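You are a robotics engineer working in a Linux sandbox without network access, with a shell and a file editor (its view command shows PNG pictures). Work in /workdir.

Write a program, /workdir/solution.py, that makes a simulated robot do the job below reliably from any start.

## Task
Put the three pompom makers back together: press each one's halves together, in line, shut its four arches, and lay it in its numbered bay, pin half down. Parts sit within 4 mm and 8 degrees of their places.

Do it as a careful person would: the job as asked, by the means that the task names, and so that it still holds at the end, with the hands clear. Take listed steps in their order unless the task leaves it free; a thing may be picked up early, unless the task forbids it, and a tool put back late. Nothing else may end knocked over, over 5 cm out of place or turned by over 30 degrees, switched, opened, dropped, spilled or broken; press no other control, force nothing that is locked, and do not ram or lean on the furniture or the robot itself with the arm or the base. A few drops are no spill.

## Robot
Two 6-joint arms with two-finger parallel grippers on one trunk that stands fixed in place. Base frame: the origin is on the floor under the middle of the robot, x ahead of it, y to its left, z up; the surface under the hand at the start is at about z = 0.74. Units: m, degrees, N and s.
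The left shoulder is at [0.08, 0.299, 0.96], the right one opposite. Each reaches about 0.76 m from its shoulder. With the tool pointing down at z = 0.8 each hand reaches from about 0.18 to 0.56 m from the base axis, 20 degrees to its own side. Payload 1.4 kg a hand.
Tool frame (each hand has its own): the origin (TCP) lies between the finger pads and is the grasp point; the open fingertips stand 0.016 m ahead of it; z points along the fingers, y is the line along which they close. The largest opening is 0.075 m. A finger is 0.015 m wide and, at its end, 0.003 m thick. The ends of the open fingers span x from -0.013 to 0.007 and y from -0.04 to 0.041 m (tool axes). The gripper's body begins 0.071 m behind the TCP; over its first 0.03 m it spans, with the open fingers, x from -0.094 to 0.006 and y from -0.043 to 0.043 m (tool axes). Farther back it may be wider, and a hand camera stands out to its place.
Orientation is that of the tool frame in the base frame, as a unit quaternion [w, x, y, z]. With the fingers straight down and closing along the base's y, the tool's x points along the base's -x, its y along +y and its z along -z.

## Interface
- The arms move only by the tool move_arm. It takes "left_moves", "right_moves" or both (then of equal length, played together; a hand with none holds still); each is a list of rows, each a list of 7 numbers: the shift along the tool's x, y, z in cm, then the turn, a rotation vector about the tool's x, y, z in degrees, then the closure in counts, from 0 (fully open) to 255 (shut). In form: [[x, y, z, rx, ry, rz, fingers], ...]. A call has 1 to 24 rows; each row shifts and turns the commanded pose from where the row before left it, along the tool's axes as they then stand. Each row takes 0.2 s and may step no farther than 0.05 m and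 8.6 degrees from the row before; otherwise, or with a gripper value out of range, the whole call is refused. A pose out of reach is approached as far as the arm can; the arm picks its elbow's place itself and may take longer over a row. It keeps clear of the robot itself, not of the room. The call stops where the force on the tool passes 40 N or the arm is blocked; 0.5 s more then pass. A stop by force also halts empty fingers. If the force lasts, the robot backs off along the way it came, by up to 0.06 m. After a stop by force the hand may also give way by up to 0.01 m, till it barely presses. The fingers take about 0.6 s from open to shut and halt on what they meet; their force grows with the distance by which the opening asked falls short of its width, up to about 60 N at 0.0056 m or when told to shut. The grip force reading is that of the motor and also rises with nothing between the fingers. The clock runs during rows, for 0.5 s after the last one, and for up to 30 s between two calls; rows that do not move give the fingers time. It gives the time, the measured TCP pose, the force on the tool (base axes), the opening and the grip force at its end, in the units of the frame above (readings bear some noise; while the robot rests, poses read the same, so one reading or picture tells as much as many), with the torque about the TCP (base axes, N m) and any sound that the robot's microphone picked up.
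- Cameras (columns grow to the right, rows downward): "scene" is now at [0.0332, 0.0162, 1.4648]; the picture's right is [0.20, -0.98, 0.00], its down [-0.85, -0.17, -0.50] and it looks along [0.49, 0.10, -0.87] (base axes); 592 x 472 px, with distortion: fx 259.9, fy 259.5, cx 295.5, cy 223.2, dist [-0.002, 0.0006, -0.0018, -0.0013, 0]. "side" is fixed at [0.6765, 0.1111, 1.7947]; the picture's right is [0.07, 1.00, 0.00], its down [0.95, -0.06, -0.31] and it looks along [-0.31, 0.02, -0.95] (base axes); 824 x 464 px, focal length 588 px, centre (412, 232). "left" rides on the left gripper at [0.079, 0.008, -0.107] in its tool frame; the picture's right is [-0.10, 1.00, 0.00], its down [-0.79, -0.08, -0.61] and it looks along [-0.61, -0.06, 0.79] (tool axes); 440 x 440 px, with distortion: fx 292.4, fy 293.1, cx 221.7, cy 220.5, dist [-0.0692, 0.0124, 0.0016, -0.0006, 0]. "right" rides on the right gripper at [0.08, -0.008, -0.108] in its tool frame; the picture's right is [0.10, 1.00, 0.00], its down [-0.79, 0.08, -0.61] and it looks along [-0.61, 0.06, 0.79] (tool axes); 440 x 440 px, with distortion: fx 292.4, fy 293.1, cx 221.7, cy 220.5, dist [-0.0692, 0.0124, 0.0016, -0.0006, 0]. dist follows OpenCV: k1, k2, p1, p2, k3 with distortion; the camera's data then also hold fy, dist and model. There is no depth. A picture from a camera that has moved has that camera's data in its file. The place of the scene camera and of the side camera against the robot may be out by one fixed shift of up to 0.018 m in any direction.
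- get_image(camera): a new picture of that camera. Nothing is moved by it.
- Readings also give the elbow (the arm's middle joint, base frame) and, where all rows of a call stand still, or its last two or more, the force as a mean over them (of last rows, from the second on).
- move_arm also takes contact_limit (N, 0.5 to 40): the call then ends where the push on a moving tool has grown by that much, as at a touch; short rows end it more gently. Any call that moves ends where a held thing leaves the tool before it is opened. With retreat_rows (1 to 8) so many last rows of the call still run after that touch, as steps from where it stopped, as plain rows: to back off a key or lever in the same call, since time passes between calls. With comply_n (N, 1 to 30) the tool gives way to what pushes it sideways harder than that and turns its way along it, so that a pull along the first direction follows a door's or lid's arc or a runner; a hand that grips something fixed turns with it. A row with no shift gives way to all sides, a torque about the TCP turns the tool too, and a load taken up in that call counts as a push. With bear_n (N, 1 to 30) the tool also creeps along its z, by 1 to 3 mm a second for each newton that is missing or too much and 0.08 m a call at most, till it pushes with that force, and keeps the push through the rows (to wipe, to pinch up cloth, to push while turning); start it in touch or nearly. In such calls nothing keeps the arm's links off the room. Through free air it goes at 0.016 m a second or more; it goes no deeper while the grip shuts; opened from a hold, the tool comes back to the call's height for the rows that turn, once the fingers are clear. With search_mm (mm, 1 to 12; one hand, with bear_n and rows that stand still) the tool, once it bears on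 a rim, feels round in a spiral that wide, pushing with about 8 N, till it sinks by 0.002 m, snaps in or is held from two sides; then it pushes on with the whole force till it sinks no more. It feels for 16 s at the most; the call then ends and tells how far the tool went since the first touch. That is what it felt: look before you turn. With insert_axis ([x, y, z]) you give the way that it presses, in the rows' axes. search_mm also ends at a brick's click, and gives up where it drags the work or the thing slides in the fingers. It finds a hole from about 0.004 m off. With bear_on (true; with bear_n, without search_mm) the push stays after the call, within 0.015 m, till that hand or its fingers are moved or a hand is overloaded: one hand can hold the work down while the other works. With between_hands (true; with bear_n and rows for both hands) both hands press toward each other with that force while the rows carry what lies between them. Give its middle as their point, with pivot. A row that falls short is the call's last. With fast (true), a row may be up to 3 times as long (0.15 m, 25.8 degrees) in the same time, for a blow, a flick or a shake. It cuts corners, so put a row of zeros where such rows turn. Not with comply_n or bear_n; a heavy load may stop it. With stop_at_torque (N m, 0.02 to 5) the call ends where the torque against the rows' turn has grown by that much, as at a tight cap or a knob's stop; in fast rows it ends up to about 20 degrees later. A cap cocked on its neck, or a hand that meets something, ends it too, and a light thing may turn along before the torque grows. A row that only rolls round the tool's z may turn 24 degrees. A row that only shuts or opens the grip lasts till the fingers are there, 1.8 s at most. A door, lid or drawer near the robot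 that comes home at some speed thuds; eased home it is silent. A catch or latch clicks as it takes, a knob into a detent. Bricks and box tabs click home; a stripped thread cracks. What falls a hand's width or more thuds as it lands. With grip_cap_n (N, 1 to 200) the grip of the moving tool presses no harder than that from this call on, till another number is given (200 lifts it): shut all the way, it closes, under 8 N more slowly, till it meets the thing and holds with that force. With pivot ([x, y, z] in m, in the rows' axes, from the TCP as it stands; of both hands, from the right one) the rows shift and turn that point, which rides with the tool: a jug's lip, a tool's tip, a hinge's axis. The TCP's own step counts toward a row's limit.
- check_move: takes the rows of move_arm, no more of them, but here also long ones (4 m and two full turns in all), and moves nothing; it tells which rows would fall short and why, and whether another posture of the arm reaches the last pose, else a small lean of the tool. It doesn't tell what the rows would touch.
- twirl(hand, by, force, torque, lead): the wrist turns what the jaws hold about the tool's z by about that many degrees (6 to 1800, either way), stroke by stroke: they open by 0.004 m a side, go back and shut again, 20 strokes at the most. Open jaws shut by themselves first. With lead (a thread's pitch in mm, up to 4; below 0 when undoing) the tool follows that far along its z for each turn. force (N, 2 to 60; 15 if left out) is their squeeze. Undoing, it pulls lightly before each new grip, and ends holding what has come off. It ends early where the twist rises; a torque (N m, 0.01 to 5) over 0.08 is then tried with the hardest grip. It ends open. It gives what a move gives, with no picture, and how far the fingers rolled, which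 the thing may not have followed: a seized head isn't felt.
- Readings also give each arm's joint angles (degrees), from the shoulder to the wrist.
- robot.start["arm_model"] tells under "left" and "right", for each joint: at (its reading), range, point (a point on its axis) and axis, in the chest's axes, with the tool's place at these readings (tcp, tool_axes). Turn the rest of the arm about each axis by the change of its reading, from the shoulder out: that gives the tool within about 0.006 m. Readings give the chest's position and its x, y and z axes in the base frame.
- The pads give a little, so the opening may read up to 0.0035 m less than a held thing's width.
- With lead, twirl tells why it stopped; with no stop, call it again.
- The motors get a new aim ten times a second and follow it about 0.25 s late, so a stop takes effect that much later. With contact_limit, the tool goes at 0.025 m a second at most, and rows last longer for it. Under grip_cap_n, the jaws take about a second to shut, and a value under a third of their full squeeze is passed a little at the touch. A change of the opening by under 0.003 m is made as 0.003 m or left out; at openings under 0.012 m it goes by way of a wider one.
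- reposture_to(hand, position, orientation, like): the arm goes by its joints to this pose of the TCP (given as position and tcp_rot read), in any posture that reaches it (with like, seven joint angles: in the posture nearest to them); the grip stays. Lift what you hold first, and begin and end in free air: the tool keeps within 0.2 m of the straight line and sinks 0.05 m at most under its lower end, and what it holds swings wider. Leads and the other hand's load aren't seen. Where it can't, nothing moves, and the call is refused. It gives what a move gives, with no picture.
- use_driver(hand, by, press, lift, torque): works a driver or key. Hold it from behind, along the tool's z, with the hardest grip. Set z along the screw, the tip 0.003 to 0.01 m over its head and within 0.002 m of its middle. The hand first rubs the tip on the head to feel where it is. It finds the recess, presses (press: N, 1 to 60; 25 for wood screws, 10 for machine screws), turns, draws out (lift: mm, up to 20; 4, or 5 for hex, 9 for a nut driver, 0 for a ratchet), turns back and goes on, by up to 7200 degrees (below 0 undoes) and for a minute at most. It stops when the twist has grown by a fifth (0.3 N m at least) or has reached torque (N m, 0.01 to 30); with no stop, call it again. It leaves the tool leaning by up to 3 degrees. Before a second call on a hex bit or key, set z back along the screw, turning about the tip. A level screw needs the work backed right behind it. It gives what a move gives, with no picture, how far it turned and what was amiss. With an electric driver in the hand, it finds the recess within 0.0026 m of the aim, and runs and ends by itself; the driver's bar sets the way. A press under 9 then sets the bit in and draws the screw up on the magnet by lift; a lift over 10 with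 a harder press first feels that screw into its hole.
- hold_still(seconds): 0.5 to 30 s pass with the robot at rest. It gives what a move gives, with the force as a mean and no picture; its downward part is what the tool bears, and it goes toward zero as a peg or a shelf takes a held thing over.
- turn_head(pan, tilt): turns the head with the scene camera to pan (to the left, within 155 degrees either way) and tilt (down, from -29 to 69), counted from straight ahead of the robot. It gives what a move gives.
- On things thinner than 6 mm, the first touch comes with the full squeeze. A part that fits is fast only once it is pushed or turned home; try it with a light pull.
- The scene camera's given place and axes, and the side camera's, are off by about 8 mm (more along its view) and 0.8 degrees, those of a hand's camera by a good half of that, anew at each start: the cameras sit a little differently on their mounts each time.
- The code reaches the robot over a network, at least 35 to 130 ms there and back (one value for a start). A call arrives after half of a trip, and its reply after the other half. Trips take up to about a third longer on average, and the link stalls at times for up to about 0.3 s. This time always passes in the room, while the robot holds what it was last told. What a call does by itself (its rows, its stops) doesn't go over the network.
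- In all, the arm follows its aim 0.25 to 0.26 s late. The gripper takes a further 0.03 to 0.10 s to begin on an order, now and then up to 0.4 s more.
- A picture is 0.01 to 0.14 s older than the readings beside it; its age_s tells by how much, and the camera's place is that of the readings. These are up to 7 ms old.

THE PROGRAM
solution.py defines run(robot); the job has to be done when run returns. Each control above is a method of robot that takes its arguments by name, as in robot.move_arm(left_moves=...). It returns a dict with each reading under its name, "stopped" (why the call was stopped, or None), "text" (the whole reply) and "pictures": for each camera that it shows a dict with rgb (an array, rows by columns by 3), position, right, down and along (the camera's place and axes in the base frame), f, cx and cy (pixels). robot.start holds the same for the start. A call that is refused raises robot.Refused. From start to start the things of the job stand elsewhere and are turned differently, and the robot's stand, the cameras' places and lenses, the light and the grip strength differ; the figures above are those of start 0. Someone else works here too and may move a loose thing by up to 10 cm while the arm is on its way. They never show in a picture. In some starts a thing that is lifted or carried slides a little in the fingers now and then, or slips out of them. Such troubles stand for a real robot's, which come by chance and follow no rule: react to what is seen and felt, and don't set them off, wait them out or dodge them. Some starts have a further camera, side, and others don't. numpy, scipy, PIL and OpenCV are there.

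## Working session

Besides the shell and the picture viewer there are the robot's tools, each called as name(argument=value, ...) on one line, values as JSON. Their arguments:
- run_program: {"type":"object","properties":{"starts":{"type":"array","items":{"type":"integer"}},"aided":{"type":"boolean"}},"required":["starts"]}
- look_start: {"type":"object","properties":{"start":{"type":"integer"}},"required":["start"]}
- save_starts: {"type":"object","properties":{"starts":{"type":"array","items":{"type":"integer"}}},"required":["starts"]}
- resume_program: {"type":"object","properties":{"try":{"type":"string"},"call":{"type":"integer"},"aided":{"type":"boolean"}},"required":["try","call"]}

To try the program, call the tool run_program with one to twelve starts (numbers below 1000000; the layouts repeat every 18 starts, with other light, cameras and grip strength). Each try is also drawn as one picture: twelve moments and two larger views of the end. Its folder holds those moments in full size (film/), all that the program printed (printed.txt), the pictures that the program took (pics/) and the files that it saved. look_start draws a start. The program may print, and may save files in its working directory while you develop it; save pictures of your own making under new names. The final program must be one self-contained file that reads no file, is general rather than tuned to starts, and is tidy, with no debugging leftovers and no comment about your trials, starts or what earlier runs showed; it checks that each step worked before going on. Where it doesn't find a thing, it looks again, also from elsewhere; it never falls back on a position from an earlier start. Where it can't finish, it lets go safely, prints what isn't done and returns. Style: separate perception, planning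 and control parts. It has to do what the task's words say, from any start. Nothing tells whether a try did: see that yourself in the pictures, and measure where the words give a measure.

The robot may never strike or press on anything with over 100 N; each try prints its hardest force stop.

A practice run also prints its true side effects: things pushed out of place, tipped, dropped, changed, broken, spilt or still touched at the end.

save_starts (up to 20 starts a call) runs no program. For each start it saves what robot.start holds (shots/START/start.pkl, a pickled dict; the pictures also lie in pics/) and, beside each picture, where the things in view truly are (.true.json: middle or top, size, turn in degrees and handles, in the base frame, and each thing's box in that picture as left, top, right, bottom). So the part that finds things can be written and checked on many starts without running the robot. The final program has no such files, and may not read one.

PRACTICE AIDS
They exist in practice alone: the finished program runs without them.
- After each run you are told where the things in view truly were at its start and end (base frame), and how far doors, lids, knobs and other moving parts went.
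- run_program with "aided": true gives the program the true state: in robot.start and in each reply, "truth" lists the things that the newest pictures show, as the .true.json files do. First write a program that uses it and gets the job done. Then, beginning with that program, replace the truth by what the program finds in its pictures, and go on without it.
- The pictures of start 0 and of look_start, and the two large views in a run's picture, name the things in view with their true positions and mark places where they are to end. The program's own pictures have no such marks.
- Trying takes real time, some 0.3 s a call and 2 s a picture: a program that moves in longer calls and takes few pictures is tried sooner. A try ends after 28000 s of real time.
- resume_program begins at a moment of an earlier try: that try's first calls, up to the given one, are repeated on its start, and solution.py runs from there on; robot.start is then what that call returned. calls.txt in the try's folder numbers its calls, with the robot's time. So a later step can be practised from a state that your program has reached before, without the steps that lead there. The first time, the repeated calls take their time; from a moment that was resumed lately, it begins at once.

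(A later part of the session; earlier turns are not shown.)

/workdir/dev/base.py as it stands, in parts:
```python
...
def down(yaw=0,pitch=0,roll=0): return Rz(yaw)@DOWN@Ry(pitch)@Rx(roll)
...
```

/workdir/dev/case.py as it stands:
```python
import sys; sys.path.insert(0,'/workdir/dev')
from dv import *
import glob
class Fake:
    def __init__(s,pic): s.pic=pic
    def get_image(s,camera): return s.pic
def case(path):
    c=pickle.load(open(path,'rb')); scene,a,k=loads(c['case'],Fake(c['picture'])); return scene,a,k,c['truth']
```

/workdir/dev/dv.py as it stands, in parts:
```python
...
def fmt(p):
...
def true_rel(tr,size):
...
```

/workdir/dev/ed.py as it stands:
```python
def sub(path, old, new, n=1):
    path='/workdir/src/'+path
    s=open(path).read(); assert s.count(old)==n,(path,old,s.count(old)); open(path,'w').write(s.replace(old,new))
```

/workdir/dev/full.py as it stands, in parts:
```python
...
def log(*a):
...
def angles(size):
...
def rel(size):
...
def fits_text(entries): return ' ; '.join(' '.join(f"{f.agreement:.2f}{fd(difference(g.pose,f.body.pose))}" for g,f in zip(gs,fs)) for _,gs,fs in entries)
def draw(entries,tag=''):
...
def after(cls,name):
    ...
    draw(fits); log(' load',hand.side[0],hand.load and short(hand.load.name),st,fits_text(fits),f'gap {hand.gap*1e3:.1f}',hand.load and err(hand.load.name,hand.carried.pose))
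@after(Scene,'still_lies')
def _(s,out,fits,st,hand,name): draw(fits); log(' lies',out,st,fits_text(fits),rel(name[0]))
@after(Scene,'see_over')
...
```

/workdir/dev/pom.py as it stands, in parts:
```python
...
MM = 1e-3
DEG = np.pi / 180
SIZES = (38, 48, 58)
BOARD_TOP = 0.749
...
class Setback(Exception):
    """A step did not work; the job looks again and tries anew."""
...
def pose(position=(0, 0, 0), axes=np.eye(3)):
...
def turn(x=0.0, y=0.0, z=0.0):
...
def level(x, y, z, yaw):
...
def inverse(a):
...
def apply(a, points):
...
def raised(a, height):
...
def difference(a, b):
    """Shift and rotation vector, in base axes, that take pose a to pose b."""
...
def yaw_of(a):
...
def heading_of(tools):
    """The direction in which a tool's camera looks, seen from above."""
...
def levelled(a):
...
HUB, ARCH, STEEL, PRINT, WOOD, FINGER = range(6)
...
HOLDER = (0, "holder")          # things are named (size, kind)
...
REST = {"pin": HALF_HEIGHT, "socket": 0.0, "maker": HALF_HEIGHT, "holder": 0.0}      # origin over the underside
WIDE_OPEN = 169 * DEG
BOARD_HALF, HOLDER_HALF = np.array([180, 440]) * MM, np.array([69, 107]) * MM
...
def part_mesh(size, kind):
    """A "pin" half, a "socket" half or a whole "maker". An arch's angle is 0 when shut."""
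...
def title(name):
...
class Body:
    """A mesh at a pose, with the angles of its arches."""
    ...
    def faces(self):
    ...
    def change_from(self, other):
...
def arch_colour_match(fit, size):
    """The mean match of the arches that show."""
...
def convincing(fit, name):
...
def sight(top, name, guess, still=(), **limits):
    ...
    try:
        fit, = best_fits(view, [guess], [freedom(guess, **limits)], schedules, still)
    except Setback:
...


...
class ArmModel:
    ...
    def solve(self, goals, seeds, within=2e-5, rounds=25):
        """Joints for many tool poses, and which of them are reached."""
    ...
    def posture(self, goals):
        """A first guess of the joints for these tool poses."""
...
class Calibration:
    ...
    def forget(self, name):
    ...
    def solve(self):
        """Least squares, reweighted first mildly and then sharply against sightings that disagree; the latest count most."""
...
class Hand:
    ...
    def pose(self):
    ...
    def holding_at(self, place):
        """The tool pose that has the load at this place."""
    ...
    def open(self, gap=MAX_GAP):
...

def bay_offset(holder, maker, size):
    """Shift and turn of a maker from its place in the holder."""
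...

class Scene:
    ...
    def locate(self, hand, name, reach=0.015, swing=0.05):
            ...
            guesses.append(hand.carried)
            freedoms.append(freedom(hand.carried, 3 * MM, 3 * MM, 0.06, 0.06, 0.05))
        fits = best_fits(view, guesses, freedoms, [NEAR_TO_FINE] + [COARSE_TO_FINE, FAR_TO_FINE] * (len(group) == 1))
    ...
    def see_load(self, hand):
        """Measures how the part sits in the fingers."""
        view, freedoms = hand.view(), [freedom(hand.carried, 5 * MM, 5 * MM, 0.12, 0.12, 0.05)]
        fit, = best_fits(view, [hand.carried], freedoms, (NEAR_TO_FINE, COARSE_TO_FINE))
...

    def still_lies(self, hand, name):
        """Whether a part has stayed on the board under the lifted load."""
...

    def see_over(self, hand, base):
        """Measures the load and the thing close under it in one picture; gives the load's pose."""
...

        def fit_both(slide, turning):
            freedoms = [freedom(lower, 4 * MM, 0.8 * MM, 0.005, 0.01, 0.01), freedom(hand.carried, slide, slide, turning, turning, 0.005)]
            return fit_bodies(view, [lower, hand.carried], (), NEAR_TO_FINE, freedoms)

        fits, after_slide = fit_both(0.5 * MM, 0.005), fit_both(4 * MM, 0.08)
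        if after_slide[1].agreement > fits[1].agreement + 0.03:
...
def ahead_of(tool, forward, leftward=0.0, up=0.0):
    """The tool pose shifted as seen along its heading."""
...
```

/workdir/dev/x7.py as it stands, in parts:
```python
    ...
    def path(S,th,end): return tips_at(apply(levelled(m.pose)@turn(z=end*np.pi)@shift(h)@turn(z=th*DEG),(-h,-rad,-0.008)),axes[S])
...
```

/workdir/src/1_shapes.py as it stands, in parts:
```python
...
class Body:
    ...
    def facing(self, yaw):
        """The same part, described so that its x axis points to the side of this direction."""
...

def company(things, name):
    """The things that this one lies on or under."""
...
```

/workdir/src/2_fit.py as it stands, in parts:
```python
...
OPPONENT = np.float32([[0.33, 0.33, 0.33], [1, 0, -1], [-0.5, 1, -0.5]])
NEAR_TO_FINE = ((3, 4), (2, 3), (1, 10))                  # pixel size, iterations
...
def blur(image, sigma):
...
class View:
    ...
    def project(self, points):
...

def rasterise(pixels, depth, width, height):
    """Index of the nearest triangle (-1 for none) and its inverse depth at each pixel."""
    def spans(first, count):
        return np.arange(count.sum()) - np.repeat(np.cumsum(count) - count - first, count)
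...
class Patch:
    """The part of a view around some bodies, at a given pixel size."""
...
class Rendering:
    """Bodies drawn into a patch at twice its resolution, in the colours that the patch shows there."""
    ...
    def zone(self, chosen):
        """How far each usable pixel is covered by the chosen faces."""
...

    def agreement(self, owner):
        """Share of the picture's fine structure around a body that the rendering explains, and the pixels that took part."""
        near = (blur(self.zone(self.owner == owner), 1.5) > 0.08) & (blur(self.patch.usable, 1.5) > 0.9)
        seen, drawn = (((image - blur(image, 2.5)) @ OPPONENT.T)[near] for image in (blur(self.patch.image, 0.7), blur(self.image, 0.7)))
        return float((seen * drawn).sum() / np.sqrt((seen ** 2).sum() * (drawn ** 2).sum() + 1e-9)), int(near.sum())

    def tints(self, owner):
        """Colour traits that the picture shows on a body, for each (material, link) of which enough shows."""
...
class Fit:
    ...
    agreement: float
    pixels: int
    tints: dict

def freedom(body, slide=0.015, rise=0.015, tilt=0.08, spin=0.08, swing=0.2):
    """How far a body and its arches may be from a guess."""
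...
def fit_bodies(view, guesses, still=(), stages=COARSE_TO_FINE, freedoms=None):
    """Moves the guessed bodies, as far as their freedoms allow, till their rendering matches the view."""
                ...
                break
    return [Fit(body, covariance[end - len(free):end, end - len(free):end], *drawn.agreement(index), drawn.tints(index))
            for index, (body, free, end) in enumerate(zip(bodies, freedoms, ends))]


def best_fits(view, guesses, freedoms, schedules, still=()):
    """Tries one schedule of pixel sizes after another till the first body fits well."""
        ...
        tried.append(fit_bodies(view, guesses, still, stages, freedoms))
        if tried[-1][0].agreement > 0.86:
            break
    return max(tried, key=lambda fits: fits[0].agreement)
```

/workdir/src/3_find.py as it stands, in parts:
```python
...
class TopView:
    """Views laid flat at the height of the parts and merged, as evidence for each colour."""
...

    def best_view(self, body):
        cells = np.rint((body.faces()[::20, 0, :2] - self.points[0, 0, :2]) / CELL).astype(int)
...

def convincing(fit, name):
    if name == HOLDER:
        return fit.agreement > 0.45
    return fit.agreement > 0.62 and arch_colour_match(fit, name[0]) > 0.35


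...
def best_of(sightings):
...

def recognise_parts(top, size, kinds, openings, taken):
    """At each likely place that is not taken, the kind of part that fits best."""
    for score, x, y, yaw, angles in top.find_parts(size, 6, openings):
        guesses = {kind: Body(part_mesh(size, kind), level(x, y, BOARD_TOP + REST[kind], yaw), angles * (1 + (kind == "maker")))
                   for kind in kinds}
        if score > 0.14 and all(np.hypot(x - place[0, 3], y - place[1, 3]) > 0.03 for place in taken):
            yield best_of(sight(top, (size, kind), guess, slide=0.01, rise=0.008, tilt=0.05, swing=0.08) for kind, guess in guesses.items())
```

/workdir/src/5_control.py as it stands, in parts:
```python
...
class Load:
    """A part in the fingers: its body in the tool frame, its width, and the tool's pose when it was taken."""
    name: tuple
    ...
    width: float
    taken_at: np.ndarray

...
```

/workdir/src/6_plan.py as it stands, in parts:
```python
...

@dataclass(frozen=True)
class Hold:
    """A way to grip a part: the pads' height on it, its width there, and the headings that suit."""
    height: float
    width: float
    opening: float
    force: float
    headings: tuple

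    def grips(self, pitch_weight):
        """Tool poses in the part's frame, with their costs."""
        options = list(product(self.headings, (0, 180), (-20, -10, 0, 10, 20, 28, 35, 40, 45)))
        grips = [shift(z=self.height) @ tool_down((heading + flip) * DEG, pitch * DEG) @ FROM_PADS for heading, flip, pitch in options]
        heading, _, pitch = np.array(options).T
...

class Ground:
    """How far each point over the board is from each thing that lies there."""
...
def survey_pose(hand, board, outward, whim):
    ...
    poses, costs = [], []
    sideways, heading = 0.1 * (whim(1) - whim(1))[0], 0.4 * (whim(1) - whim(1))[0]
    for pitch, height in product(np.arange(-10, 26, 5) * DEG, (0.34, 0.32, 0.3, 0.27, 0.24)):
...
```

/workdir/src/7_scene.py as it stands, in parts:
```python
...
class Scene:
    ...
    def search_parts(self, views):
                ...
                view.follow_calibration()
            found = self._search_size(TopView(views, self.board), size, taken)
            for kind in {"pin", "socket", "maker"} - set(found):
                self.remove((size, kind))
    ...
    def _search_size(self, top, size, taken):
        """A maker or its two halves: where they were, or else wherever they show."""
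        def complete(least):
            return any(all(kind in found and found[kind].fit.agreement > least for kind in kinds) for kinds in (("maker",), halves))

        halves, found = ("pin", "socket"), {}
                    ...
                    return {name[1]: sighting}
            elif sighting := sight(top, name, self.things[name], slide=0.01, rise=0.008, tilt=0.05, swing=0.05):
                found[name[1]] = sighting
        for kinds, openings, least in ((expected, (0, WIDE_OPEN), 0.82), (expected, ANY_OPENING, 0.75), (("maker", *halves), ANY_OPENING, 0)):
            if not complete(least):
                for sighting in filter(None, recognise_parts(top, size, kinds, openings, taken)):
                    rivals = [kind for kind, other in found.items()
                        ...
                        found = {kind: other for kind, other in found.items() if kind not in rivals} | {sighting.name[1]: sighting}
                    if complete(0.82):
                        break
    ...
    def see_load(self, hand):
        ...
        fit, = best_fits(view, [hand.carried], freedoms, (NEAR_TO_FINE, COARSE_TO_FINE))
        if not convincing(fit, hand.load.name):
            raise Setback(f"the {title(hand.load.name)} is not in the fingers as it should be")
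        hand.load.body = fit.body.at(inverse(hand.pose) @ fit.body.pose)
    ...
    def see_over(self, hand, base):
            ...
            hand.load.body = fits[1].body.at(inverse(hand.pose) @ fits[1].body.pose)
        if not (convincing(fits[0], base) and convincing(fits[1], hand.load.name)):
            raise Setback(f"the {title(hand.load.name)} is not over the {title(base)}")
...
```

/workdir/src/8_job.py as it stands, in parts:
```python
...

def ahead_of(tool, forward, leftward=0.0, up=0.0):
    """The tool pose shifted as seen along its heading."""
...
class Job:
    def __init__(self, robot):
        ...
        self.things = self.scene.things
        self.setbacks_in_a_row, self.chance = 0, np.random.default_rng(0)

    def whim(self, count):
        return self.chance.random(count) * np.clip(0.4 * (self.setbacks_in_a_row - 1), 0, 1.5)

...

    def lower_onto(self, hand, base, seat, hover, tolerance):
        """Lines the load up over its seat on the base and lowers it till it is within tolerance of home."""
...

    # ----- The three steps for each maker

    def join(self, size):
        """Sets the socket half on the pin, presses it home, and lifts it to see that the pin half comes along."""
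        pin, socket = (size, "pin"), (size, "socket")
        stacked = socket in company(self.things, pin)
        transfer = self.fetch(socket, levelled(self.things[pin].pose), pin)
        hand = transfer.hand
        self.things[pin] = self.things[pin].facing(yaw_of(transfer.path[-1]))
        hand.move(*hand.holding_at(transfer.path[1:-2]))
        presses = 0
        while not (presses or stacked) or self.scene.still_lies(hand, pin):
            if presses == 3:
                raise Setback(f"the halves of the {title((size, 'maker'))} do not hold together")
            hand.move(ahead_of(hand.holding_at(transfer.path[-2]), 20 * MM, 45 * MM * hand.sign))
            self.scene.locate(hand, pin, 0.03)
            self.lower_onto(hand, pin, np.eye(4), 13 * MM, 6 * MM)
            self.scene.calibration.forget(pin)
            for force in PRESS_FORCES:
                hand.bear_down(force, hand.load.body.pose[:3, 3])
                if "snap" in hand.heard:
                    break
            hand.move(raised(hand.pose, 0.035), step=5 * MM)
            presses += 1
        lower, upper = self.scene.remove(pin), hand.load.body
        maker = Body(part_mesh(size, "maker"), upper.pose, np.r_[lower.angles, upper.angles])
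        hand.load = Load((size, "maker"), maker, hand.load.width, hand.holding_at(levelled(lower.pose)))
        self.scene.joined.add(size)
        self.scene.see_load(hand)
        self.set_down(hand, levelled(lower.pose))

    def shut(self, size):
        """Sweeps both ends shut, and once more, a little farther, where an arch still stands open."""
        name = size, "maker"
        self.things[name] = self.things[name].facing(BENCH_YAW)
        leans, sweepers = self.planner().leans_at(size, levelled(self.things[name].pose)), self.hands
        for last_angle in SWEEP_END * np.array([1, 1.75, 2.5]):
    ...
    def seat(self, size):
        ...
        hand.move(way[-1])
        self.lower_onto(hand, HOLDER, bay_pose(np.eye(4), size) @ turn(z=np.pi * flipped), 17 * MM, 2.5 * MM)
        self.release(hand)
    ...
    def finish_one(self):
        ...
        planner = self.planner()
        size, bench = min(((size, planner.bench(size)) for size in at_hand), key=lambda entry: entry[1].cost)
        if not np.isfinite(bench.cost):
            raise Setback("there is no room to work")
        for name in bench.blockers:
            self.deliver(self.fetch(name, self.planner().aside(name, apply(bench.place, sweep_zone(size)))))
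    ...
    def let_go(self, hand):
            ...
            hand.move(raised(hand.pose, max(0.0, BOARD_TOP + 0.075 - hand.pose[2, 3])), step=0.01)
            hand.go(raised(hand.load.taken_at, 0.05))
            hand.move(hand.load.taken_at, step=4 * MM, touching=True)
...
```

```bash
cd /workdir/runs/022_start12; awk 'NR>130 && NR<=185' log.txt | cut -c1-250 | grep -v "holder True"
```

```text
#241 t=501  over (2.3s) 0.77[0.1 -1.3 -0.5 | -0.0 0.0 -0.1] 0.75[0.1 0.1 0.1 | 0.1 -0.1 0.1] [0.77, 0.75] rel [0.2 -0.1 12.7 | -0.3 -0.4 -0.1] true [-0.67 -0.33 14.    0.  ]
#242 t=504  lowered (17.1s) (451.0,-106.6,17.1 yaw -55.2 tilt 0.6) (449.0,-107.0,16.3 yaw -54.9 tilt 0.0) [-2.8, -0.3, 2.1] ''
#243 t=506    heard  snap
#243 t=506  bear r 24 (2.3s) [-1.7, -0.4, 20.8] (450.3,-108.5,12.3 yaw -55.0 tilt 0.8) ' snap'
#245 t=509  lies False (1.5s) 0.63[2.9 -5.8 4.0 | 0.0 -0.5 -0.2] [0. 0. 1. 0.]
#246 t=509  load r m48 (3.0s) 0.76[-0.0 0.1 0.0 | 0.3 0.1 0.1] ; 0.76[-0.0 0.1 0.0 | 0.3 0.1 0.1] gap 34.0 err [-4.46 -0.64  0.05] 0 tt0
#253 t=519  locate r m48 (2.2s) 0.83[-0.6 0.3 1.6 | -0.3 0.3 -0.1] ; 0.83[-0.6 0.3 1.6 | -0.3 0.3 -0.1] ; 0.83[-0.7 0.3 1.6 | -0.3 0.4 -0.1] -> (449.6,-106.8,16.8 yaw -54.9 tilt 0.3) [168. 169. 170. 167.] lm1 chi 0.7/0.0 err [-5.09  1.23  0.85] 0 tt0
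#253 t=519 JOINED 48 (64.8s) [-0.  0.  1.  0.]
#254 t=526  shut r gap 0.4
#256 t=531  locate r m48 (2.2s) 0.79[1.7 -2.3 1.0 | 0.4 0.4 -0.4] ; 0.79[1.7 -2.3 1.0 | 0.4 0.4 -0.4] ; 0.79[1.7 -2.3 1.0 | 0.4 0.4 -0.4] -> (451.0,-109.3,17.6 yaw -55.2 tilt 0.4) [168. 168. 170. 168.] lm2 chi 1.2/0.9 err [-3.66 -1.3   1.55] -0 tt0
#257 t=538  shut l gap 0.0
#260 t=546  locate l m48 (3.3s) 0.78[-4.2 0.2 -1.1 | -0.2 -0.1 -0.3] ; 0.78[-4.2 0.2 -1.1 | -0.2 -0.1 -0.3] ; 0.78[-4.2 0.2 -1.1 | -0.2 -0.1 -0.3] -> (448.4,-109.2,16.2 yaw -55.5 tilt 0.2) [168. 168. 170. 168.] lm3 chi 0.3/0.9 err [-6.28 -1.15  0.22]
#266 t=556  bear r 10 (1.8s) [-1.5, 0.5, 9.9] (451.1,-121.8,44.5 yaw -160.4 tilt 37.0) ''
#276 t=576  bear l 10 (1.4s) [1.4, -1.2, 9.0] (448.3,-98.6,41.8 yaw -160.3 tilt 34.4) ''
#285 t=599  locate r m48 (2.2s) 0.82[-3.9 3.7 -1.1 | 0.3 -0.1 -0.1] ; 0.82[-3.9 3.7 -1.1 | 0.3 -0.1 -0.1] ; 0.83[-3.9 3.7 -1.1 | 0.3 -0.1 -0.0] -> (447.4,-106.6,16.5 yaw -55.4 tilt 0.3) [-1. -1. -0. -0.] lm1 chi 0.6/0.0 err [-3.57 -1.61  0.51] -0 tt0
#285 t=599 SHUT 48 (70.2s) [0.0, 0.0, 0.0, 0.0]
#285 t=599 ROUTE m48 (2.0s) left cost 3.8 pitch 40 head -0 True (447.4,-106.6,16.5 yaw -55.4 tilt 0.3) -> (633.4,27.5,22.5 yaw 0.1 tilt 0.0)
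#289 t=614  locate l m48 (2.2s) 0.84[-1.3 0.5 -0.3 | -0.7 -0.6 0.2] ; 0.84[-1.4 0.5 -0.3 | -0.7 -0.6 0.2] ; 0.84[-1.3 0.5 -0.3 | -0.7 -0.6 0.2] -> (446.2,-106.1,15.8 yaw -55.2 tilt 0.6) [-0. -2. -0. -0.] lm2 chi 1.0/0.5 err [-4.85 -1.15 -0.16] -0 tt0
#291 t=617  locate l m48 (2.7s) 0.78[-0.8 2.3 -0.3 | 0.8 0.4 -0.0] ; 0.78[-0.8 2.2 -0.3 | 0.8 0.4 -0.1] ; 0.78[-0.8 2.3 -0.3 | 0.8 0.4 -0.1] -> (445.4,-104.2,15.6 yaw -55.2 tilt 0.4) [-0. -2. -1. -1.] lm3 chi 0.6/0.9 err [-5.65  0.81 -0.39] -0 tt0
#295 t=625  shut l gap 48.6
#302 t=632  shut l gap 48.0
#304 t=634  load l m48 (1.6s) 0.71[0.0 -1.5 1.0 | -0.1 0.1 -0.1] ; 0.75[0.1 -1.4 1.0 | -0.1 -0.0 0.2] gap 48.0 err [-4.07  1.61  2.04] 0 tt1
#306 t=638  locate l H (6.5s) 0.61[2.2 4.2 0.2 | 0.2 0.2 0.2] 0.82[-0.4 0.1 0.1 | -0.2 0.2 -0.1] ; 0.61[2.2 4.2 0.2 | 0.2 0.2 0.2] 0.82[-0.4 0.1 0.1 | -0.2 0.2 -0.1] ; 0.61[2.2 4.2 0.2 | 0.2 0.2 0.2] 0.82[-0.4 0.1 0.1 | -0.2 0.2 -0.1] -> (626.2,21.2,
#309 t=646  over (4.9s) 0.53[-0.7 0.2 -1.6 | 0.3 0.4 0.0] 0.78[0.2 -0.1 0.1 | 0.1 -0.0 -0.1] [0.53, 0.78] rel [-1.0 1.4 13.2 | 0.6 0.5 -0.3] true bay [ 0.    2.67 14.  ] 0 tt0
#314 t=654  over (4.1s) 0.54[-0.2 -0.6 -1.3 | 0.3 0.5 -0.1] 0.77[0.3 0.0 -0.1 | 0.2 0.0 0.1] [0.54, 0.78] rel [0.2 0.9 17.5 | 0.3 0.4 -0.2] true bay [ 1.  2. 18.] 0 tt0
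#320 t=662  over (3.8s) 0.54[0.2 -0.2 -1.0 | 0.4 0.4 0.1] 0.77[0.3 0.0 -0.1 | 0.3 0.0 0.1] [0.54, 0.77] rel [0.4 0.0 17.5 | 0.1 0.3 -0.4] true bay [ 1.  1. 18.] -1 tt1
#323 t=670  over (3.7s) 0.54[-1.5 -0.7 -1.8 | 0.4 0.6 -0.2] 0.76[0.2 0.0 -0.0 | 0.2 -0.5 0.1] [0.54, 0.77] rel [0.7 0.2 18.3 | 0.1 0.1 -0.3] true bay [ 2.    1.33 19.  ] -1 tt1
#326 t=678  over (3.5s) 0.55[1.4 -0.3 0.0 | 0.4 0.3 0.1] 0.78[0.3 -0.0 -0.1 | 0.2 -1.3 0.1] [0.55, 0.78] rel [1.8 -0.0 22.0 | -0.0 -1.3 -0.3] true bay [ 3.  1. 21.] -1 tt2
#332 t=685  over (3.5s) 0.55[-0.2 0.4 -0.6 | 0.4 0.4 0.0] 0.77[0.3 -0.0 -0.1 | 0.2 -1.3 0.1] [0.55, 0.78] rel [0.9 -1.0 19.1 | -0.4 -0.9 -0.6] true bay [ 2. -0. 19.] -1 tt2
#337 t=691  over (3.4s) 0.54[-0.3 -0.1 -1.1 | 0.4 0.4 -0.0] 0.77[0.3 0.0 -0.1 | 0.2 -1.3 0.1] [0.54, 0.78] rel [-0.1 0.5 17.4 | 0.0 -0.6 -0.4] true bay [ 1.    1.33 18.  ] -1 tt1
#338 t=697  lowered (79.0s) (632.4,31.3,22.5 yaw -0.3 tilt 0.8) (624.9,20.0,-0.2 yaw 0.3 tilt 0.0) [-4.9, 2.8, 2.3] ''
#343 t=702  locate l m48 (2.1s) 0.79[2.2 -2.0 1.3 | 0.5 -0.5 -0.0] 0.80[0.1 -1.0 -0.4 | 0.4 0.3 -0.1] -> (634.5,28.9,24.1 yaw -0.3 tilt 0.4) [-0. -1. -0. -0.] -- err [-5.49  0.53  0.12] 1 tt0
#343 t=702 SEATED 48 (131.9s) [0.6 0.2 1.5 | 0.3 0.2 -0.5] bay [1.   1.33 1.  ] -1 tt0 [0.0, 0.0, 0.0, 0.0] [0. 0. 1. 0.]
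#357 t=734 SURVEY (5.4s) 17 fits [0.93, 0.92, 0.93, 0.78, 0.81, 0.72, 0.77, 0.45, 0.41, 0.73, 0.74, 0.67, 0.75, 0.55, 0.63, 0.55, 0.46]
#357 t=734     H (623.1,17.7,0.9 yaw 0.1 tilt 0.2) [] lm26 chi 0.6/0.4 err [-6.86  0.66  0.93] 0 tt0
#357 t=734     p58 (472.7,273.9,17.2 yaw 59.9 tilt 0.9) [170. 168.] lm6 chi 1.2/0.6 err [-8.31  0.9   1.18] -0 tt0
#357 t=734     s58 (604.5,-244.3,-0.5 yaw 18.8 tilt 1.0) [170. 169.] lm6 chi 0.7/0.3 err [-6.48 -0.66 -0.45] -0 tt0
#357 t=734     p38 (714.9,-40.2,6.5 yaw -82.8 tilt 5.9) [147.  85.] lm3 chi 1.4/0.5 err [225.9  370.81  -9.48] 75 tt0
#357 t=734     s38 (483.3,-411.7,16.1 yaw 22.9 tilt 3.5) [136. 171.] -- err [-5.65 -0.7  -0.94] 1 tt0
#357 t=734     m48 (632.1,28.8,24.4 yaw -0.7 tilt 0.7) [-0. -1.  1. -0.] -- err [-7.92  0.45  0.43] 0 tt0
#357 t=734 BENCH 38 (1.6s) 1.9 (448.0,-8.0,16.0 yaw -70.0 tilt 0.0) ()
#357 t=734 BENCH 58 (2.2s) 3.3 (435.5,-33.0,16.0 yaw -70.0 tilt 0.0) ()
#357 t=734 !!! Looking again, because no way was found to carry the 38 mm pin half.
#375 t=785 SURVEY (5.4s) 17 fits [0.93, 0.93, 0.93, 0.78, 0.81, 0.73, 0.77, 0.43, 0.42, 0.54, 0.6, 0.66, 0.72, 0.54, 0.46, 0.73, 0.71]
#375 t=785     H (623.0,17.3,1.0 yaw -0.0 tilt 0.1) [] lm30 chi 0.7/0.7 err [-7.04  0.26  1.02] -0 tt0
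#375 t=785     p58 (473.2,273.7,17.2 yaw 60.0 tilt 0.7) [170. 168.] lm7 chi 1.0/0.2 err [-7.78  0.67  1.22] -0 tt0
#375 t=785     s58 (605.0,-244.0,-1.0 yaw 18.6 tilt 0.6) [170. 169.] lm7 chi 0.4/0.1 err [-6.   -0.32 -0.97] -0 tt0
```

```bash
cd /workdir/runs/022_start12; python ../../dev/mont.py -o /workdir/tmp/m.jpg -c 3 -s 0.6 o046.jpg o048.jpg o058.jpg o133.jpg o151.jpg o153.jpg
```

```text
(no output)
```

View /workdir/tmp/m.jpg

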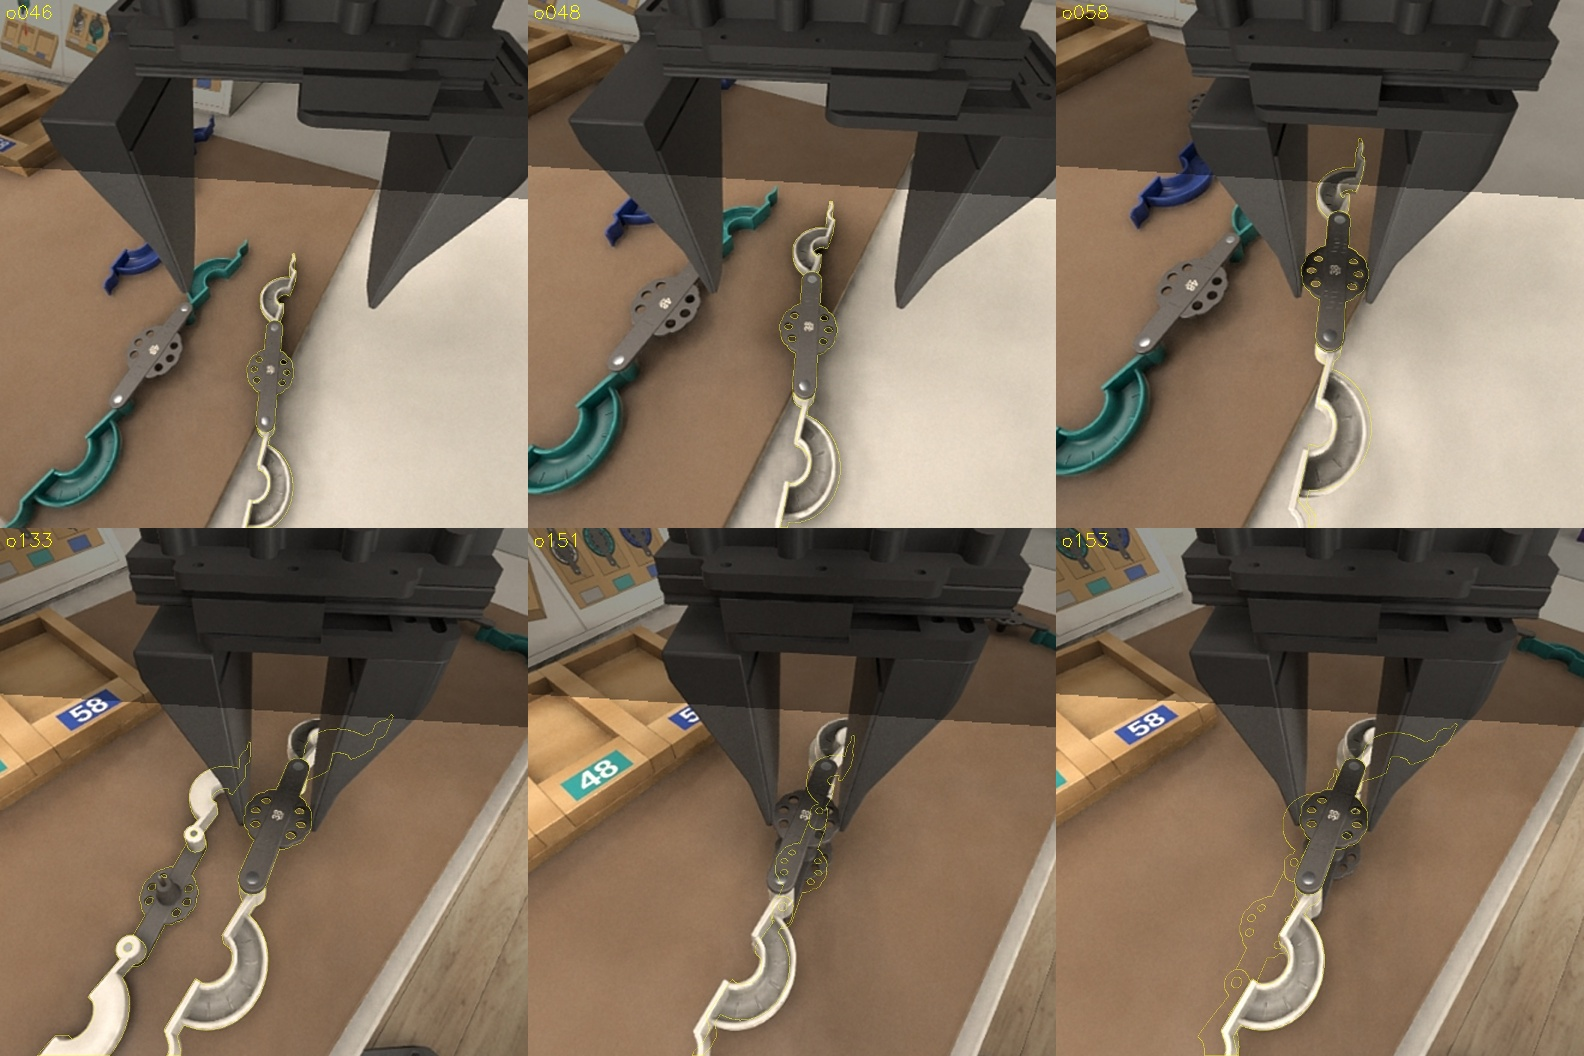

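```bash
cd /workdir/dev; export OMP_NUM_THREADS=1; cat > /workdir/tmp/t1.py <<'EOF'
import sys; sys.path.insert(0,'/workdir/dev')
from case import *
scene,a,k,tr=case('/workdir/runs/022_start0/c079_see_load.pkl')
hand=a[0]
print(hand.joints/DEG, hand.arm.limits/DEG)
pin=scene.things[38,'pin']
for yaw in (110,-70):
  goal=level(*pin.pose[:2,3],BOARD_TOP+0.03,yaw*DEG)
  t=hand.holding_at(goal)
  for tt in (t,ahead_of(t,20*MM,45*MM*hand.sign)):
    j,ok=hand.arm.solve(tt[None],hand.arm.posture(tt[None])); print(yaw,fmt(tt),heading_of(tt)/DEG,j/DEG,ok)
EOF
python /workdir/tmp/t1.py; grep -A2 "^#80 " ../runs/022_start0/calls_full.txt | cut -c1-600
```

```text
[ 18.83  20.88 120.85  41.49  84.63 -80.  ] [[-148.  173.]
 [ -88.  118.]
 [   2.  175.]
 [ -88.   88.]
 [   2.  178.]
 [-118.  118.]]
110 (375.6,45.0,53.4 yaw -69.9 tilt 0.2) 110.08952740293716 [[ 50.    58.29  58.02  66.25  84.99 -61.04]] [ True]
110 (411.0,79.2,53.4 yaw -69.9 tilt 0.2) 110.08952740293716 [[ 49.38  74.92  25.01  82.33  84.99 -61.66]] [False]
-70 (375.6,41.1,53.4 yaw 110.1 tilt 0.2) -69.91047259706284 [[ 40.    48.31  77.09  57.75  84.96 109.05]] [ True]
-70 (340.2,6.9,53.4 yaw 110.1 tilt 0.2) -69.91047259706284 [[ 39.61  38.26  95.29  49.69  84.96 108.66]] [ True]
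#80 move_arm {'right_moves': 12} stopped=None
   clock: 158.1
left_position: [0.2315, 0.4691, 0.9487]
```

```bash
cd /workdir/dev; export OMP_NUM_THREADS=1; grep -n "\.pixels" ../src/*.py *.py | grep -v pom.py | head; python - <<'EOF'
from ed import sub
sub('2_fit.py','''    def agreement(self, owner):
        """Share of the picture's fine structure around a body that the rendering explains, and the pixels that took part."""
        near = (blur(self.zone(self.owner == owner), 1.5) > 0.08) & (blur(self.patch.usable, 1.5) > 0.9)
        seen, drawn = (((image - blur(image, 2.5)) @ OPPONENT.T)[near] for image in (blur(self.patch.image, 0.7), blur(self.image, 0.7)))
        return float((seen * drawn).sum() / np.sqrt((seen ** 2).sum() * (drawn ** 2).sum() + 1e-9)), int(near.sum())
''','''    def around(self, chosen):
        """The usable pixels on and beside the chosen faces."""
        return (blur(self.zone(chosen), 1.5) > 0.08) & (blur(self.patch.usable, 1.5) > 0.9)

    def agreement(self, pixels):
        """Share of the picture's fine structure at these pixels that the rendering explains."""
        seen, drawn = (((image - blur(image, 2.5)) @ OPPONENT.T)[pixels] for image in (blur(self.patch.image, 0.7), blur(self.image, 0.7)))
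        return float((seen * drawn).sum() / np.sqrt((seen ** 2).sum() * (drawn ** 2).sum() + 1e-9))
''')
sub('2_fit.py','''    pixels: int
''','')
sub('2_fit.py','''    return [Fit(body, covariance[end - len(free):end, end - len(free):end], *drawn.agreement(index), drawn.tints(index))
''','''    return [Fit(body, covariance[end - len(free):end, end - len(free):end], drawn.agreement(drawn.around(drawn.owner == index)), drawn.tints(index))
''')
sub('2_fit.py','''def best_fits(view, guesses, freedoms, schedules, still=()):''','''def best_fits(view, guesses, freedoms, schedules, still=(), enough=0.75):''')
sub('2_fit.py','''        if tried[-1][0].agreement > 0.86:
            break
    return max(tried, key=lambda fits: fits[0].agreement)
''','''        if tried[-1][0].agreement > enough or any(np.abs(tried[-1][0].body.change_from(fits[0].body)).max() < 3e-3 for fits in tried[:-1]):
            break
    return max(tried, key=lambda fits: fits[0].agreement)


def advantage(view, fits, rivals):
    """How much better these fits explain the view than their rivals do."""
    groups = [[fit.body for fit in group] for group in (fits, rivals)]
    patch = Patch(view, groups[0] + groups[1], 1)
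    one, other = (Rendering(patch, group + view.fingers) for group in groups)
    pixels = one.around(one.material != FINGER) | other.around(other.material != FINGER)
    return one.agreement(pixels) - other.agreement(pixels)
''')
sub('3_find.py','[freedom(guess, **limits)], schedules, still)','[freedom(guess, **limits)], schedules, still, 0.86)')
s=open('/workdir/src/7_scene.py').read()
i,j=s.index('    def still_lies'),s.index('    def see_over')
s=s[:i]+'''    def see_union(self, hand, pin):
        """The whole maker that the hand may hold, and how much better that fits the view than a pin half left on the board."""
        view, socket, lying = hand.view(), hand.carried, self.things[pin]
        maker = Body(part_mesh(pin[0], "maker"), socket.pose, np.r_[lying.angles, socket.angles])
        whole = fit_bodies(view, [maker], (), NEAR_TO_FINE, [freedom_in_grip(maker)])
        apart = fit_bodies(view, [socket, lying], (), NEAR_TO_FINE, [freedom_in_grip(socket), freedom(lying, 4 * MM, 1.5 * MM, 0.01, 0.03, FIRM)])
        return whole[0].body, advantage(view, whole, apart)

'''+s[j:]
s=s.replace('freedom(hand.carried, 3 * MM, 3 * MM, 0.06, 0.06, 0.05)','freedom_in_grip(hand.carried)')
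s=s.replace('[freedom(hand.carried, 5 * MM, 5 * MM, 0.12, 0.12, 0.05)]','[freedom_in_grip(hand.carried, 5 * MM)]')
s=s.replace('''        def fit_both(slide, turning):
            freedoms = [freedom(lower, 4 * MM, 0.8 * MM, 0.005, 0.01, 0.01), freedom(hand.carried, slide, slide, turning, turning, 0.005)]
''','''        def fit_both(slide):
            freedoms = [freedom(lower, 4 * MM, 0.8 * MM, 0.005, 0.01, FIRM), freedom_in_grip(hand.carried, slide)]
''').replace('fit_both(0.5 * MM, 0.005), fit_both(4 * MM, 0.08)','fit_both(0.3 * MM), fit_both(4 * MM)')
s=s.replace('''def bay_offset(''','''FIRM = 0.003                    # freedom of an arch that nothing has touched


def freedom_in_grip(body, slide=3 * MM):
    return freedom(body, slide, slide, slide / 0.05, slide / 0.05, FIRM)


def bay_offset(''')
open('/workdir/src/7_scene.py','w').write(s)
s=open('full.py').read()
s=s.replace("""@after(Scene,'still_lies')
def _(s,out,fits,st,hand,name): draw(fits); log(' lies',out,st,fits_text(fits),rel(name[0]))""","""@after(Scene,'see_union')
def _(s,out,fits,st,hand,name): draw(fits[:1]); log(' union',out and round(out[1],3),st,fits_text(fits),rel(name[0]))""")
open('full.py','w').write(s)
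EOF
python build.py; cat > /workdir/tmp/t2.py <<'EOF'
import sys; sys.path.insert(0,'/workdir/dev')
from case import *
d='/workdir/runs/022_start12/'
for f in ['c151_still_lies','c153_locate','c245_still_lies','c133_locate','c135_see_over','c141_see_over','c233_locate','c235_see_over','c241_see_over']:
    scene,a,k,tr=case(d+f+'.pkl'); hand=a[0]; pin=a[1]
    hand.load.body.angles[:]=169*DEG
    t=time.time(); b,adv=scene.see_union(hand,pin); print(f,round(adv,3),true_rel(tr,pin[0]),round(time.time()-t,1))
EOF
python /workdir/tmp/t2.py
```

```text
c151_still_lies -0.005 [0.33 0.   1.   0.  ] 2.0
c153_locate -0.002 [0. 0. 1. 0.] 2.2
c245_still_lies 0.022 [0. 0. 1. 0.] 1.4
c133_locate -0.021 [-27.33 -46.33  20.     1.  ] 1.9
c135_see_over 0.001 [ 1.67  2.   21.    0.  ] 1.9
c141_see_over -0.026 [-3.33 -1.33 12.    0.  ] 1.7
c233_locate -0.036 [-20.67 -43.33  24.     0.  ] 1.6
c235_see_over -0.092 [-4.   -0.33 16.    0.  ] 1.4
c241_see_over -0.062 [-0.67 -0.33 14.    0.  ] 1.5
```

```bash
cd /workdir/dev; export OMP_NUM_THREADS=1; python - <<'EOF'
from ed import sub
s=open('/workdir/src/2_fit.py').read()
i=s.index('\n\ndef advantage'); s=s[:i]
s=s.replace('''    def around(self, chosen):
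        """The usable pixels on and beside the chosen faces."""
        return (blur(self.zone(chosen), 1.5) > 0.08) & (blur(self.patch.usable, 1.5) > 0.9)

    def agreement(self, pixels):
        """Share of the picture's fine structure at these pixels that the rendering explains."""
        seen, drawn = (((image - blur(image, 2.5)) @ OPPONENT.T)[pixels]''','''    def agreement(self, owner):
        """Share of the picture's fine structure around a body that the rendering explains."""
        near = (blur(self.zone(self.owner == owner), 1.5) > 0.08) & (blur(self.patch.usable, 1.5) > 0.9)
        seen, drawn = (((image - blur(image, 2.5)) @ OPPONENT.T)[near]''').replace('drawn.agreement(drawn.around(drawn.owner == index))','drawn.agreement(index)')
s=s.replace('''

def rasterise(''','''
    def hide_body(self, body):
        cv2.polylines(self.usable, list(np.int32(self.project(body.faces())[0])), True, 0, 9)


def rasterise(''')
open('/workdir/src/2_fit.py','w').write(s)
s=open('/workdir/src/7_scene.py').read()
i,j=s.index('    def see_union'),s.index('    def see_over')
s=s[:i]+'''    def still_lies(self, hand, pin):
        """Whether the pin half shows on the board, beside where it would hang if it had come along with the socket half."""
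        view, guess = hand.view(), self.things[pin]
        view.hide_body(joined(pin[0], guess, hand.carried))
        view.usable *= view.clear_of_fingers
        try:
            fit, = fit_bodies(view, [guess], (), NEAR_TO_FINE, [freedom(guess, 5 * MM, 2 * MM, 0.02, 0.05, FIRM)])
        except Setback:
            return False
        return convincing(fit, pin)

'''+s[j:]
open('/workdir/src/7_scene.py','w').write(s)
sub('1_shapes.py','''def company(''','''def joined(size, pin, socket):
    """The maker that these halves form, where the socket half is."""
    return Body(part_mesh(size, "maker"), socket.pose, np.r_[pin.facing(yaw_of(socket.pose)).angles, socket.angles])


def company(''')
s=open('full.py').read()
s=s.replace("""@after(Scene,'see_union')
def _(s,out,fits,st,hand,name): draw(fits[:1]); log(' union',out and round(out[1],3),st,fits_text(fits),rel(name[0]))""","""@after(Scene,'still_lies')
def _(s,out,fits,st,hand,name): draw(fits); log(' lies',out,st,fits_text(fits),rel(name[0]))""")
open('full.py','w').write(s)
EOF
python build.py; cat > /workdir/tmp/t2.py <<'EOF'
import sys; sys.path.insert(0,'/workdir/dev')
from case import *
F=[]; _f=pom.fit_bodies
def f(*a,**k): r=_f(*a,**k); F.append((a[0],r)); return r
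pom.fit_bodies=f
d='/workdir/runs/022_start12/'
for f in ['c151_still_lies','c153_locate','c245_still_lies','c133_locate','c135_see_over','c141_see_over','c233_locate','c235_see_over','c241_see_over']:
    scene,a,k,tr=case(d+f+'.pkl'); hand=a[0]; pin=a[1]; F.clear()
    hand.load.body.angles[:]=169*DEG
    t=time.time(); r=scene.still_lies(hand,pin); print(f,r,F and (round(F[0][1][0].agreement,2),arch_colour_match(F[0][1][0],pin[0])),true_rel(tr,pin[0]),round(time.time()-t,1))
EOF
python /workdir/tmp/t2.py
```

```text
c151_still_lies False (0.17, np.float32(0.43211553)) [0.33 0.   1.   0.  ] 0.8
c153_locate False (0.16, np.float32(0.15260187)) [0. 0. 1. 0.] 0.6
c245_still_lies False (0.28, np.float32(0.0)) [0. 0. 1. 0.] 0.5
c133_locate True (0.92, np.float32(1.0)) [-27.33 -46.33  20.     1.  ] 0.6
c135_see_over True (0.93, np.float32(1.0)) [ 1.67  2.   21.    0.  ] 0.6
c141_see_over False [] [-3.33 -1.33 12.    0.  ] 0.1
c233_locate True (0.93, np.float32(1.0)) [-20.67 -43.33  24.     0.  ] 0.4
c235_see_over True (0.86, np.float32(0.9828113)) [-4.   -0.33 16.    0.  ] 0.5
c241_see_over True (0.83, np.float32(0.42119437)) [-0.67 -0.33 14.    0.  ] 0.5
```

```bash
cd /workdir/dev; export OMP_NUM_THREADS=1; python - <<'EOF'
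from ed import sub
s=open('/workdir/src/8_job.py').read()
i,j=s.index('    def join('),s.index('    def shut(')
s=s[:i]+'''    def join(self, size):
        """Sets the socket half on the pin, presses it home, and lifts it to see that the pin half comes along."""
        pin, socket = (size, "pin"), (size, "socket")
        stacked = socket in company(self.things, pin)
        transfer = self.fetch(socket, levelled(self.things[pin].pose), pin)
        hand = transfer.hand
        self.things[pin] = self.things[pin].facing(yaw_of(transfer.path[-1]))
        way = hand.holding_at(transfer.path[1:-1])
        beside = easiest(hand, [ahead_of(way[-1], 20 * MM, leftward, 10 * MM) for leftward in np.array([45, -45]) * MM * hand.sign])
        hand.move(*way[:-1], beside)
        presses = 0
        while not (presses or stacked) or self.scene.still_lies(hand, pin):
            if presses == 3:
                raise Setback(f"the halves of the {title((size, 'maker'))} do not hold together")
            self.scene.locate(hand, pin, 0.03)
            self.lower_onto(hand, pin, np.eye(4), PIN_FIT)
            self.scene.calibration.forget(pin)
            hand.load.rest = hand.pose
            for force in PRESS_FORCES:
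                hand.bear_down(force, hand.load.body.pose[:3, 3])
                if "snap" in hand.heard:
                    break
            hand.move(raised(hand.load.rest, 25 * MM), step=5 * MM)
            hand.move(beside, step=0.01)
            presses += 1
        lower = self.scene.remove(pin)
        maker = joined(size, lower, hand.carried)
        hand.load = replace(hand.load, name=(size, "maker"), body=maker.at(hand.load.body.pose))
        self.scene.joined.add(size)
        self.scene.see_load(hand)
        hand.move(way[-1], step=0.015)
        self.set_down(hand, levelled(lower.pose))

'''+s[j:]
i,j=s.index('    def lower_onto('),s.index('    # ----- The three steps')
s=s[:i]+'''    def lower_onto(self, hand, base, seat, fitting):
        """Lines the load up over its seat on the base and lowers it home."""
        def holding(height):
            return raised(hand.holding_at(levelled(self.things[base].pose) @ seat), height)

        hand.move(holding(fitting.hover + 15 * MM), holding(fitting.hover + 2 * MM), step=0.01)
        for _ in range(14):
            load = self.scene.see_over(hand, base)
            home = self.things[base].pose @ seat
            offset = difference(home, load)
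            if np.abs(offset[3:]).max() > 3 * DEG:
                hand.move(holding(fitting.hover + 2 * MM), step=0.01)
            elif np.linalg.norm(offset[:2] @ home[:2, :2] / fitting.play) > 1:
                hand.nudge(pose((0, 0, fitting.hover) - offset[:3]) @ hand.pose, 0.5 * MM, slack=3)
            else:
                start = hand.pose
                hand.move(raised(start, -offset[2] - 2 * MM), step=2 * MM, touching=True)
                if offset[2] + (hand.pose - start)[2, 3] < fitting.short:
                    return
                hand.move(raised(start, 2 * MM), step=4 * MM)
        raise Setback(f"the {title(hand.load.name)} does not go home on the {title(base)}")

'''+s[j:]
s=s.replace('turn(z=np.pi * flipped), 17 * MM, 2.5 * MM)','turn(z=np.pi * flipped), BAY_FIT)')
s=s.replace('''def ahead_of(''','''@dataclass(frozen=True)
class Fitting:
    """How a part goes home: lined up at this height, within this play along x and y, till it is no more than this short of it."""
    hover: float
    play: tuple
    short: float


PIN_FIT = Fitting(13 * MM, (0.8 * MM, 0.8 * MM), 6 * MM)
BAY_FIT = Fitting(17 * MM, (2 * MM, 0.9 * MM), 2.5 * MM)


def ahead_of(''')
s=s.replace('hand.load.taken_at','hand.load.rest')
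s=s.replace('''        size, bench = min(((size, planner.bench(size)) for size in at_hand), key=lambda entry: entry[1].cost)
        if not np.isfinite(bench.cost):
            raise Setback("there is no room to work")
''','''        size, bench = min(((size, planner.bench(size)) for size in at_hand), key=lambda entry: entry[1].cost + self.begun[entry[0]])
        if not np.isfinite(bench.cost):
            raise Setback("there is no room to work")
        self.begun[size] += 1
''')
s=s.replace('''        self.setbacks_in_a_row, self.chance''','''        self.begun = dict.fromkeys(SIZES, 0)
        self.setbacks_in_a_row, self.chance''')
s=s.replace('np.clip(0.4 * (self.setbacks_in_a_row - 1), 0, 1.5)','np.clip(0.5 * (self.setbacks_in_a_row - 1), 0, 3)')
open('/workdir/src/8_job.py','w').write(s)
sub('5_control.py','''and the tool's pose when it was taken."""''','''and a pose of the tool at which it can be put down."""''')
sub('5_control.py','taken_at: np','rest: np')
sub('6_plan.py','''class Ground:''','''def easiest(hand, tools):
    return tools[np.argmin(strain(hand.arm, np.array(tools)))]


class Ground:''')
sub('6_plan.py','''    sideways, heading = 0.1 * (whim(1) - whim(1))[0], 0.4 * (whim(1) - whim(1))[0]''','''    sideways, heading = 0.04 * np.tanh(whim(1) - whim(1))[0], 0.4 * np.tanh(whim(1) - whim(1))[0]''')
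sub('3_find.py','''def convincing(fit, name):
    if name == HOLDER:
        return fit.agreement > 0.45
    return fit.agreement > 0.62 and arch_colour_match(fit, name[0]) > 0.35
''','''def convincing(fit, name, least=0.62):
    if name == HOLDER:
        return fit.agreement > 0.4
    return fit.agreement > least and arch_colour_match(fit, name[0]) > 0.35
''')
sub('3_find.py','''def recognise_parts(top, size, kinds, openings, taken):
    """At each likely place that is not taken, the kind of part that fits best."""
    for score, x, y, yaw, angles in top.find_parts(size, 6, openings):
        guesses = {kind: Body(part_mesh(size, kind), level(x, y, BOARD_TOP + REST[kind], yaw), angles * (1 + (kind == "maker")))
                   for kind in kinds}
        if score > 0.14 and all(np.hypot(x - place[0, 3], y - place[1, 3]) > 0.03 for place in taken):
            yield best_of(sight(top, (size, kind), guess, slide=0.01, rise=0.008, tilt=0.05, swing=0.08) for kind, guess in guesses.items())''',
'''def recognise_parts(top, size, kinds, openings, taken):
    """At each likely place that is not taken, the kind of part that fits best."""
    for score, x, y, yaw, angles in top.find_parts(size, 6, openings):
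        guesses = {kind: Body(part_mesh(size, kind), level(x, y, BOARD_TOP + REST[kind], yaw), angles * (1 + (kind == "maker")))
                   for kind in kinds}
        if score > 0.14 and all(np.hypot(x - place[0, 3], y - place[1, 3]) > 0.03 for place in taken):
            yield best_of(sight(top, (size, kind), guess, slide=0.01, rise=0.008, tilt=0.05, swing=0.08) for kind, guess in guesses.items())''')
sub('3_find.py','''    def best_view(self, body):''','''    def rule_out_behind(self, holder):
        local = apply(inverse(holder), self.points)
        self.off_limits |= (local[..., 0] > HOLDER_HALF[0] - 0.02) & (np.abs(local[..., 1]) < HOLDER_HALF[1] + 0.01)

    def best_view(self, body):''')
sub('7_scene.py','''            found = self._search_size(TopView(views, self.board), size, taken)
''','''            top = TopView(views, self.board)
            top.rule_out_behind(self.things[HOLDER].pose)
            found = self._search_size(top, size, taken)
''')
sub('7_scene.py','''        def complete(least):
            return any(all(kind in found and found[kind].fit.agreement > least for kind in kinds) for kinds in (("maker",), halves))
''','''        def complete():
            return any(all(kind in found and found[kind].fit.agreement > 0.8 for kind in kinds) for kinds in (("maker",), halves))
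''')
sub('7_scene.py','''            elif sighting := sight(top, name, self.things[name], slide=0.01, rise=0.008, tilt=0.05, swing=0.05):
                found[name[1]] = sighting
        for kinds, openings, least in ((expected, (0, WIDE_OPEN), 0.82), (expected, ANY_OPENING, 0.75), (("maker", *halves), ANY_OPENING, 0)):
            if not complete(least):
''','''            else:
                guess = self.things[name].at(raised(self.things[name].pose, BOARD_TOP + REST[name[1]] - self.things[name].pose[2, 3]))
                if sighting := sight(top, name, guess, slide=0.01, rise=0.008, tilt=0.05, swing=0.05):
                    found[name[1]] = sighting
        for kinds, openings in ((expected, (0, WIDE_OPEN)), (("maker", *halves), ANY_OPENING)):
            if not complete():
''')
sub('7_scene.py','if complete(0.82):','if complete():')
sub('7_scene.py','convincing(fit, hand.load.name):\n            raise','convincing(fit, hand.load.name, 0.5):\n            raise')
sub('7_scene.py','convincing(fits[1], hand.load.name))','convincing(fits[1], hand.load.name, 0.5))')
EOF
python build.py; python -c "import pom"
```

```text
(no output)
```

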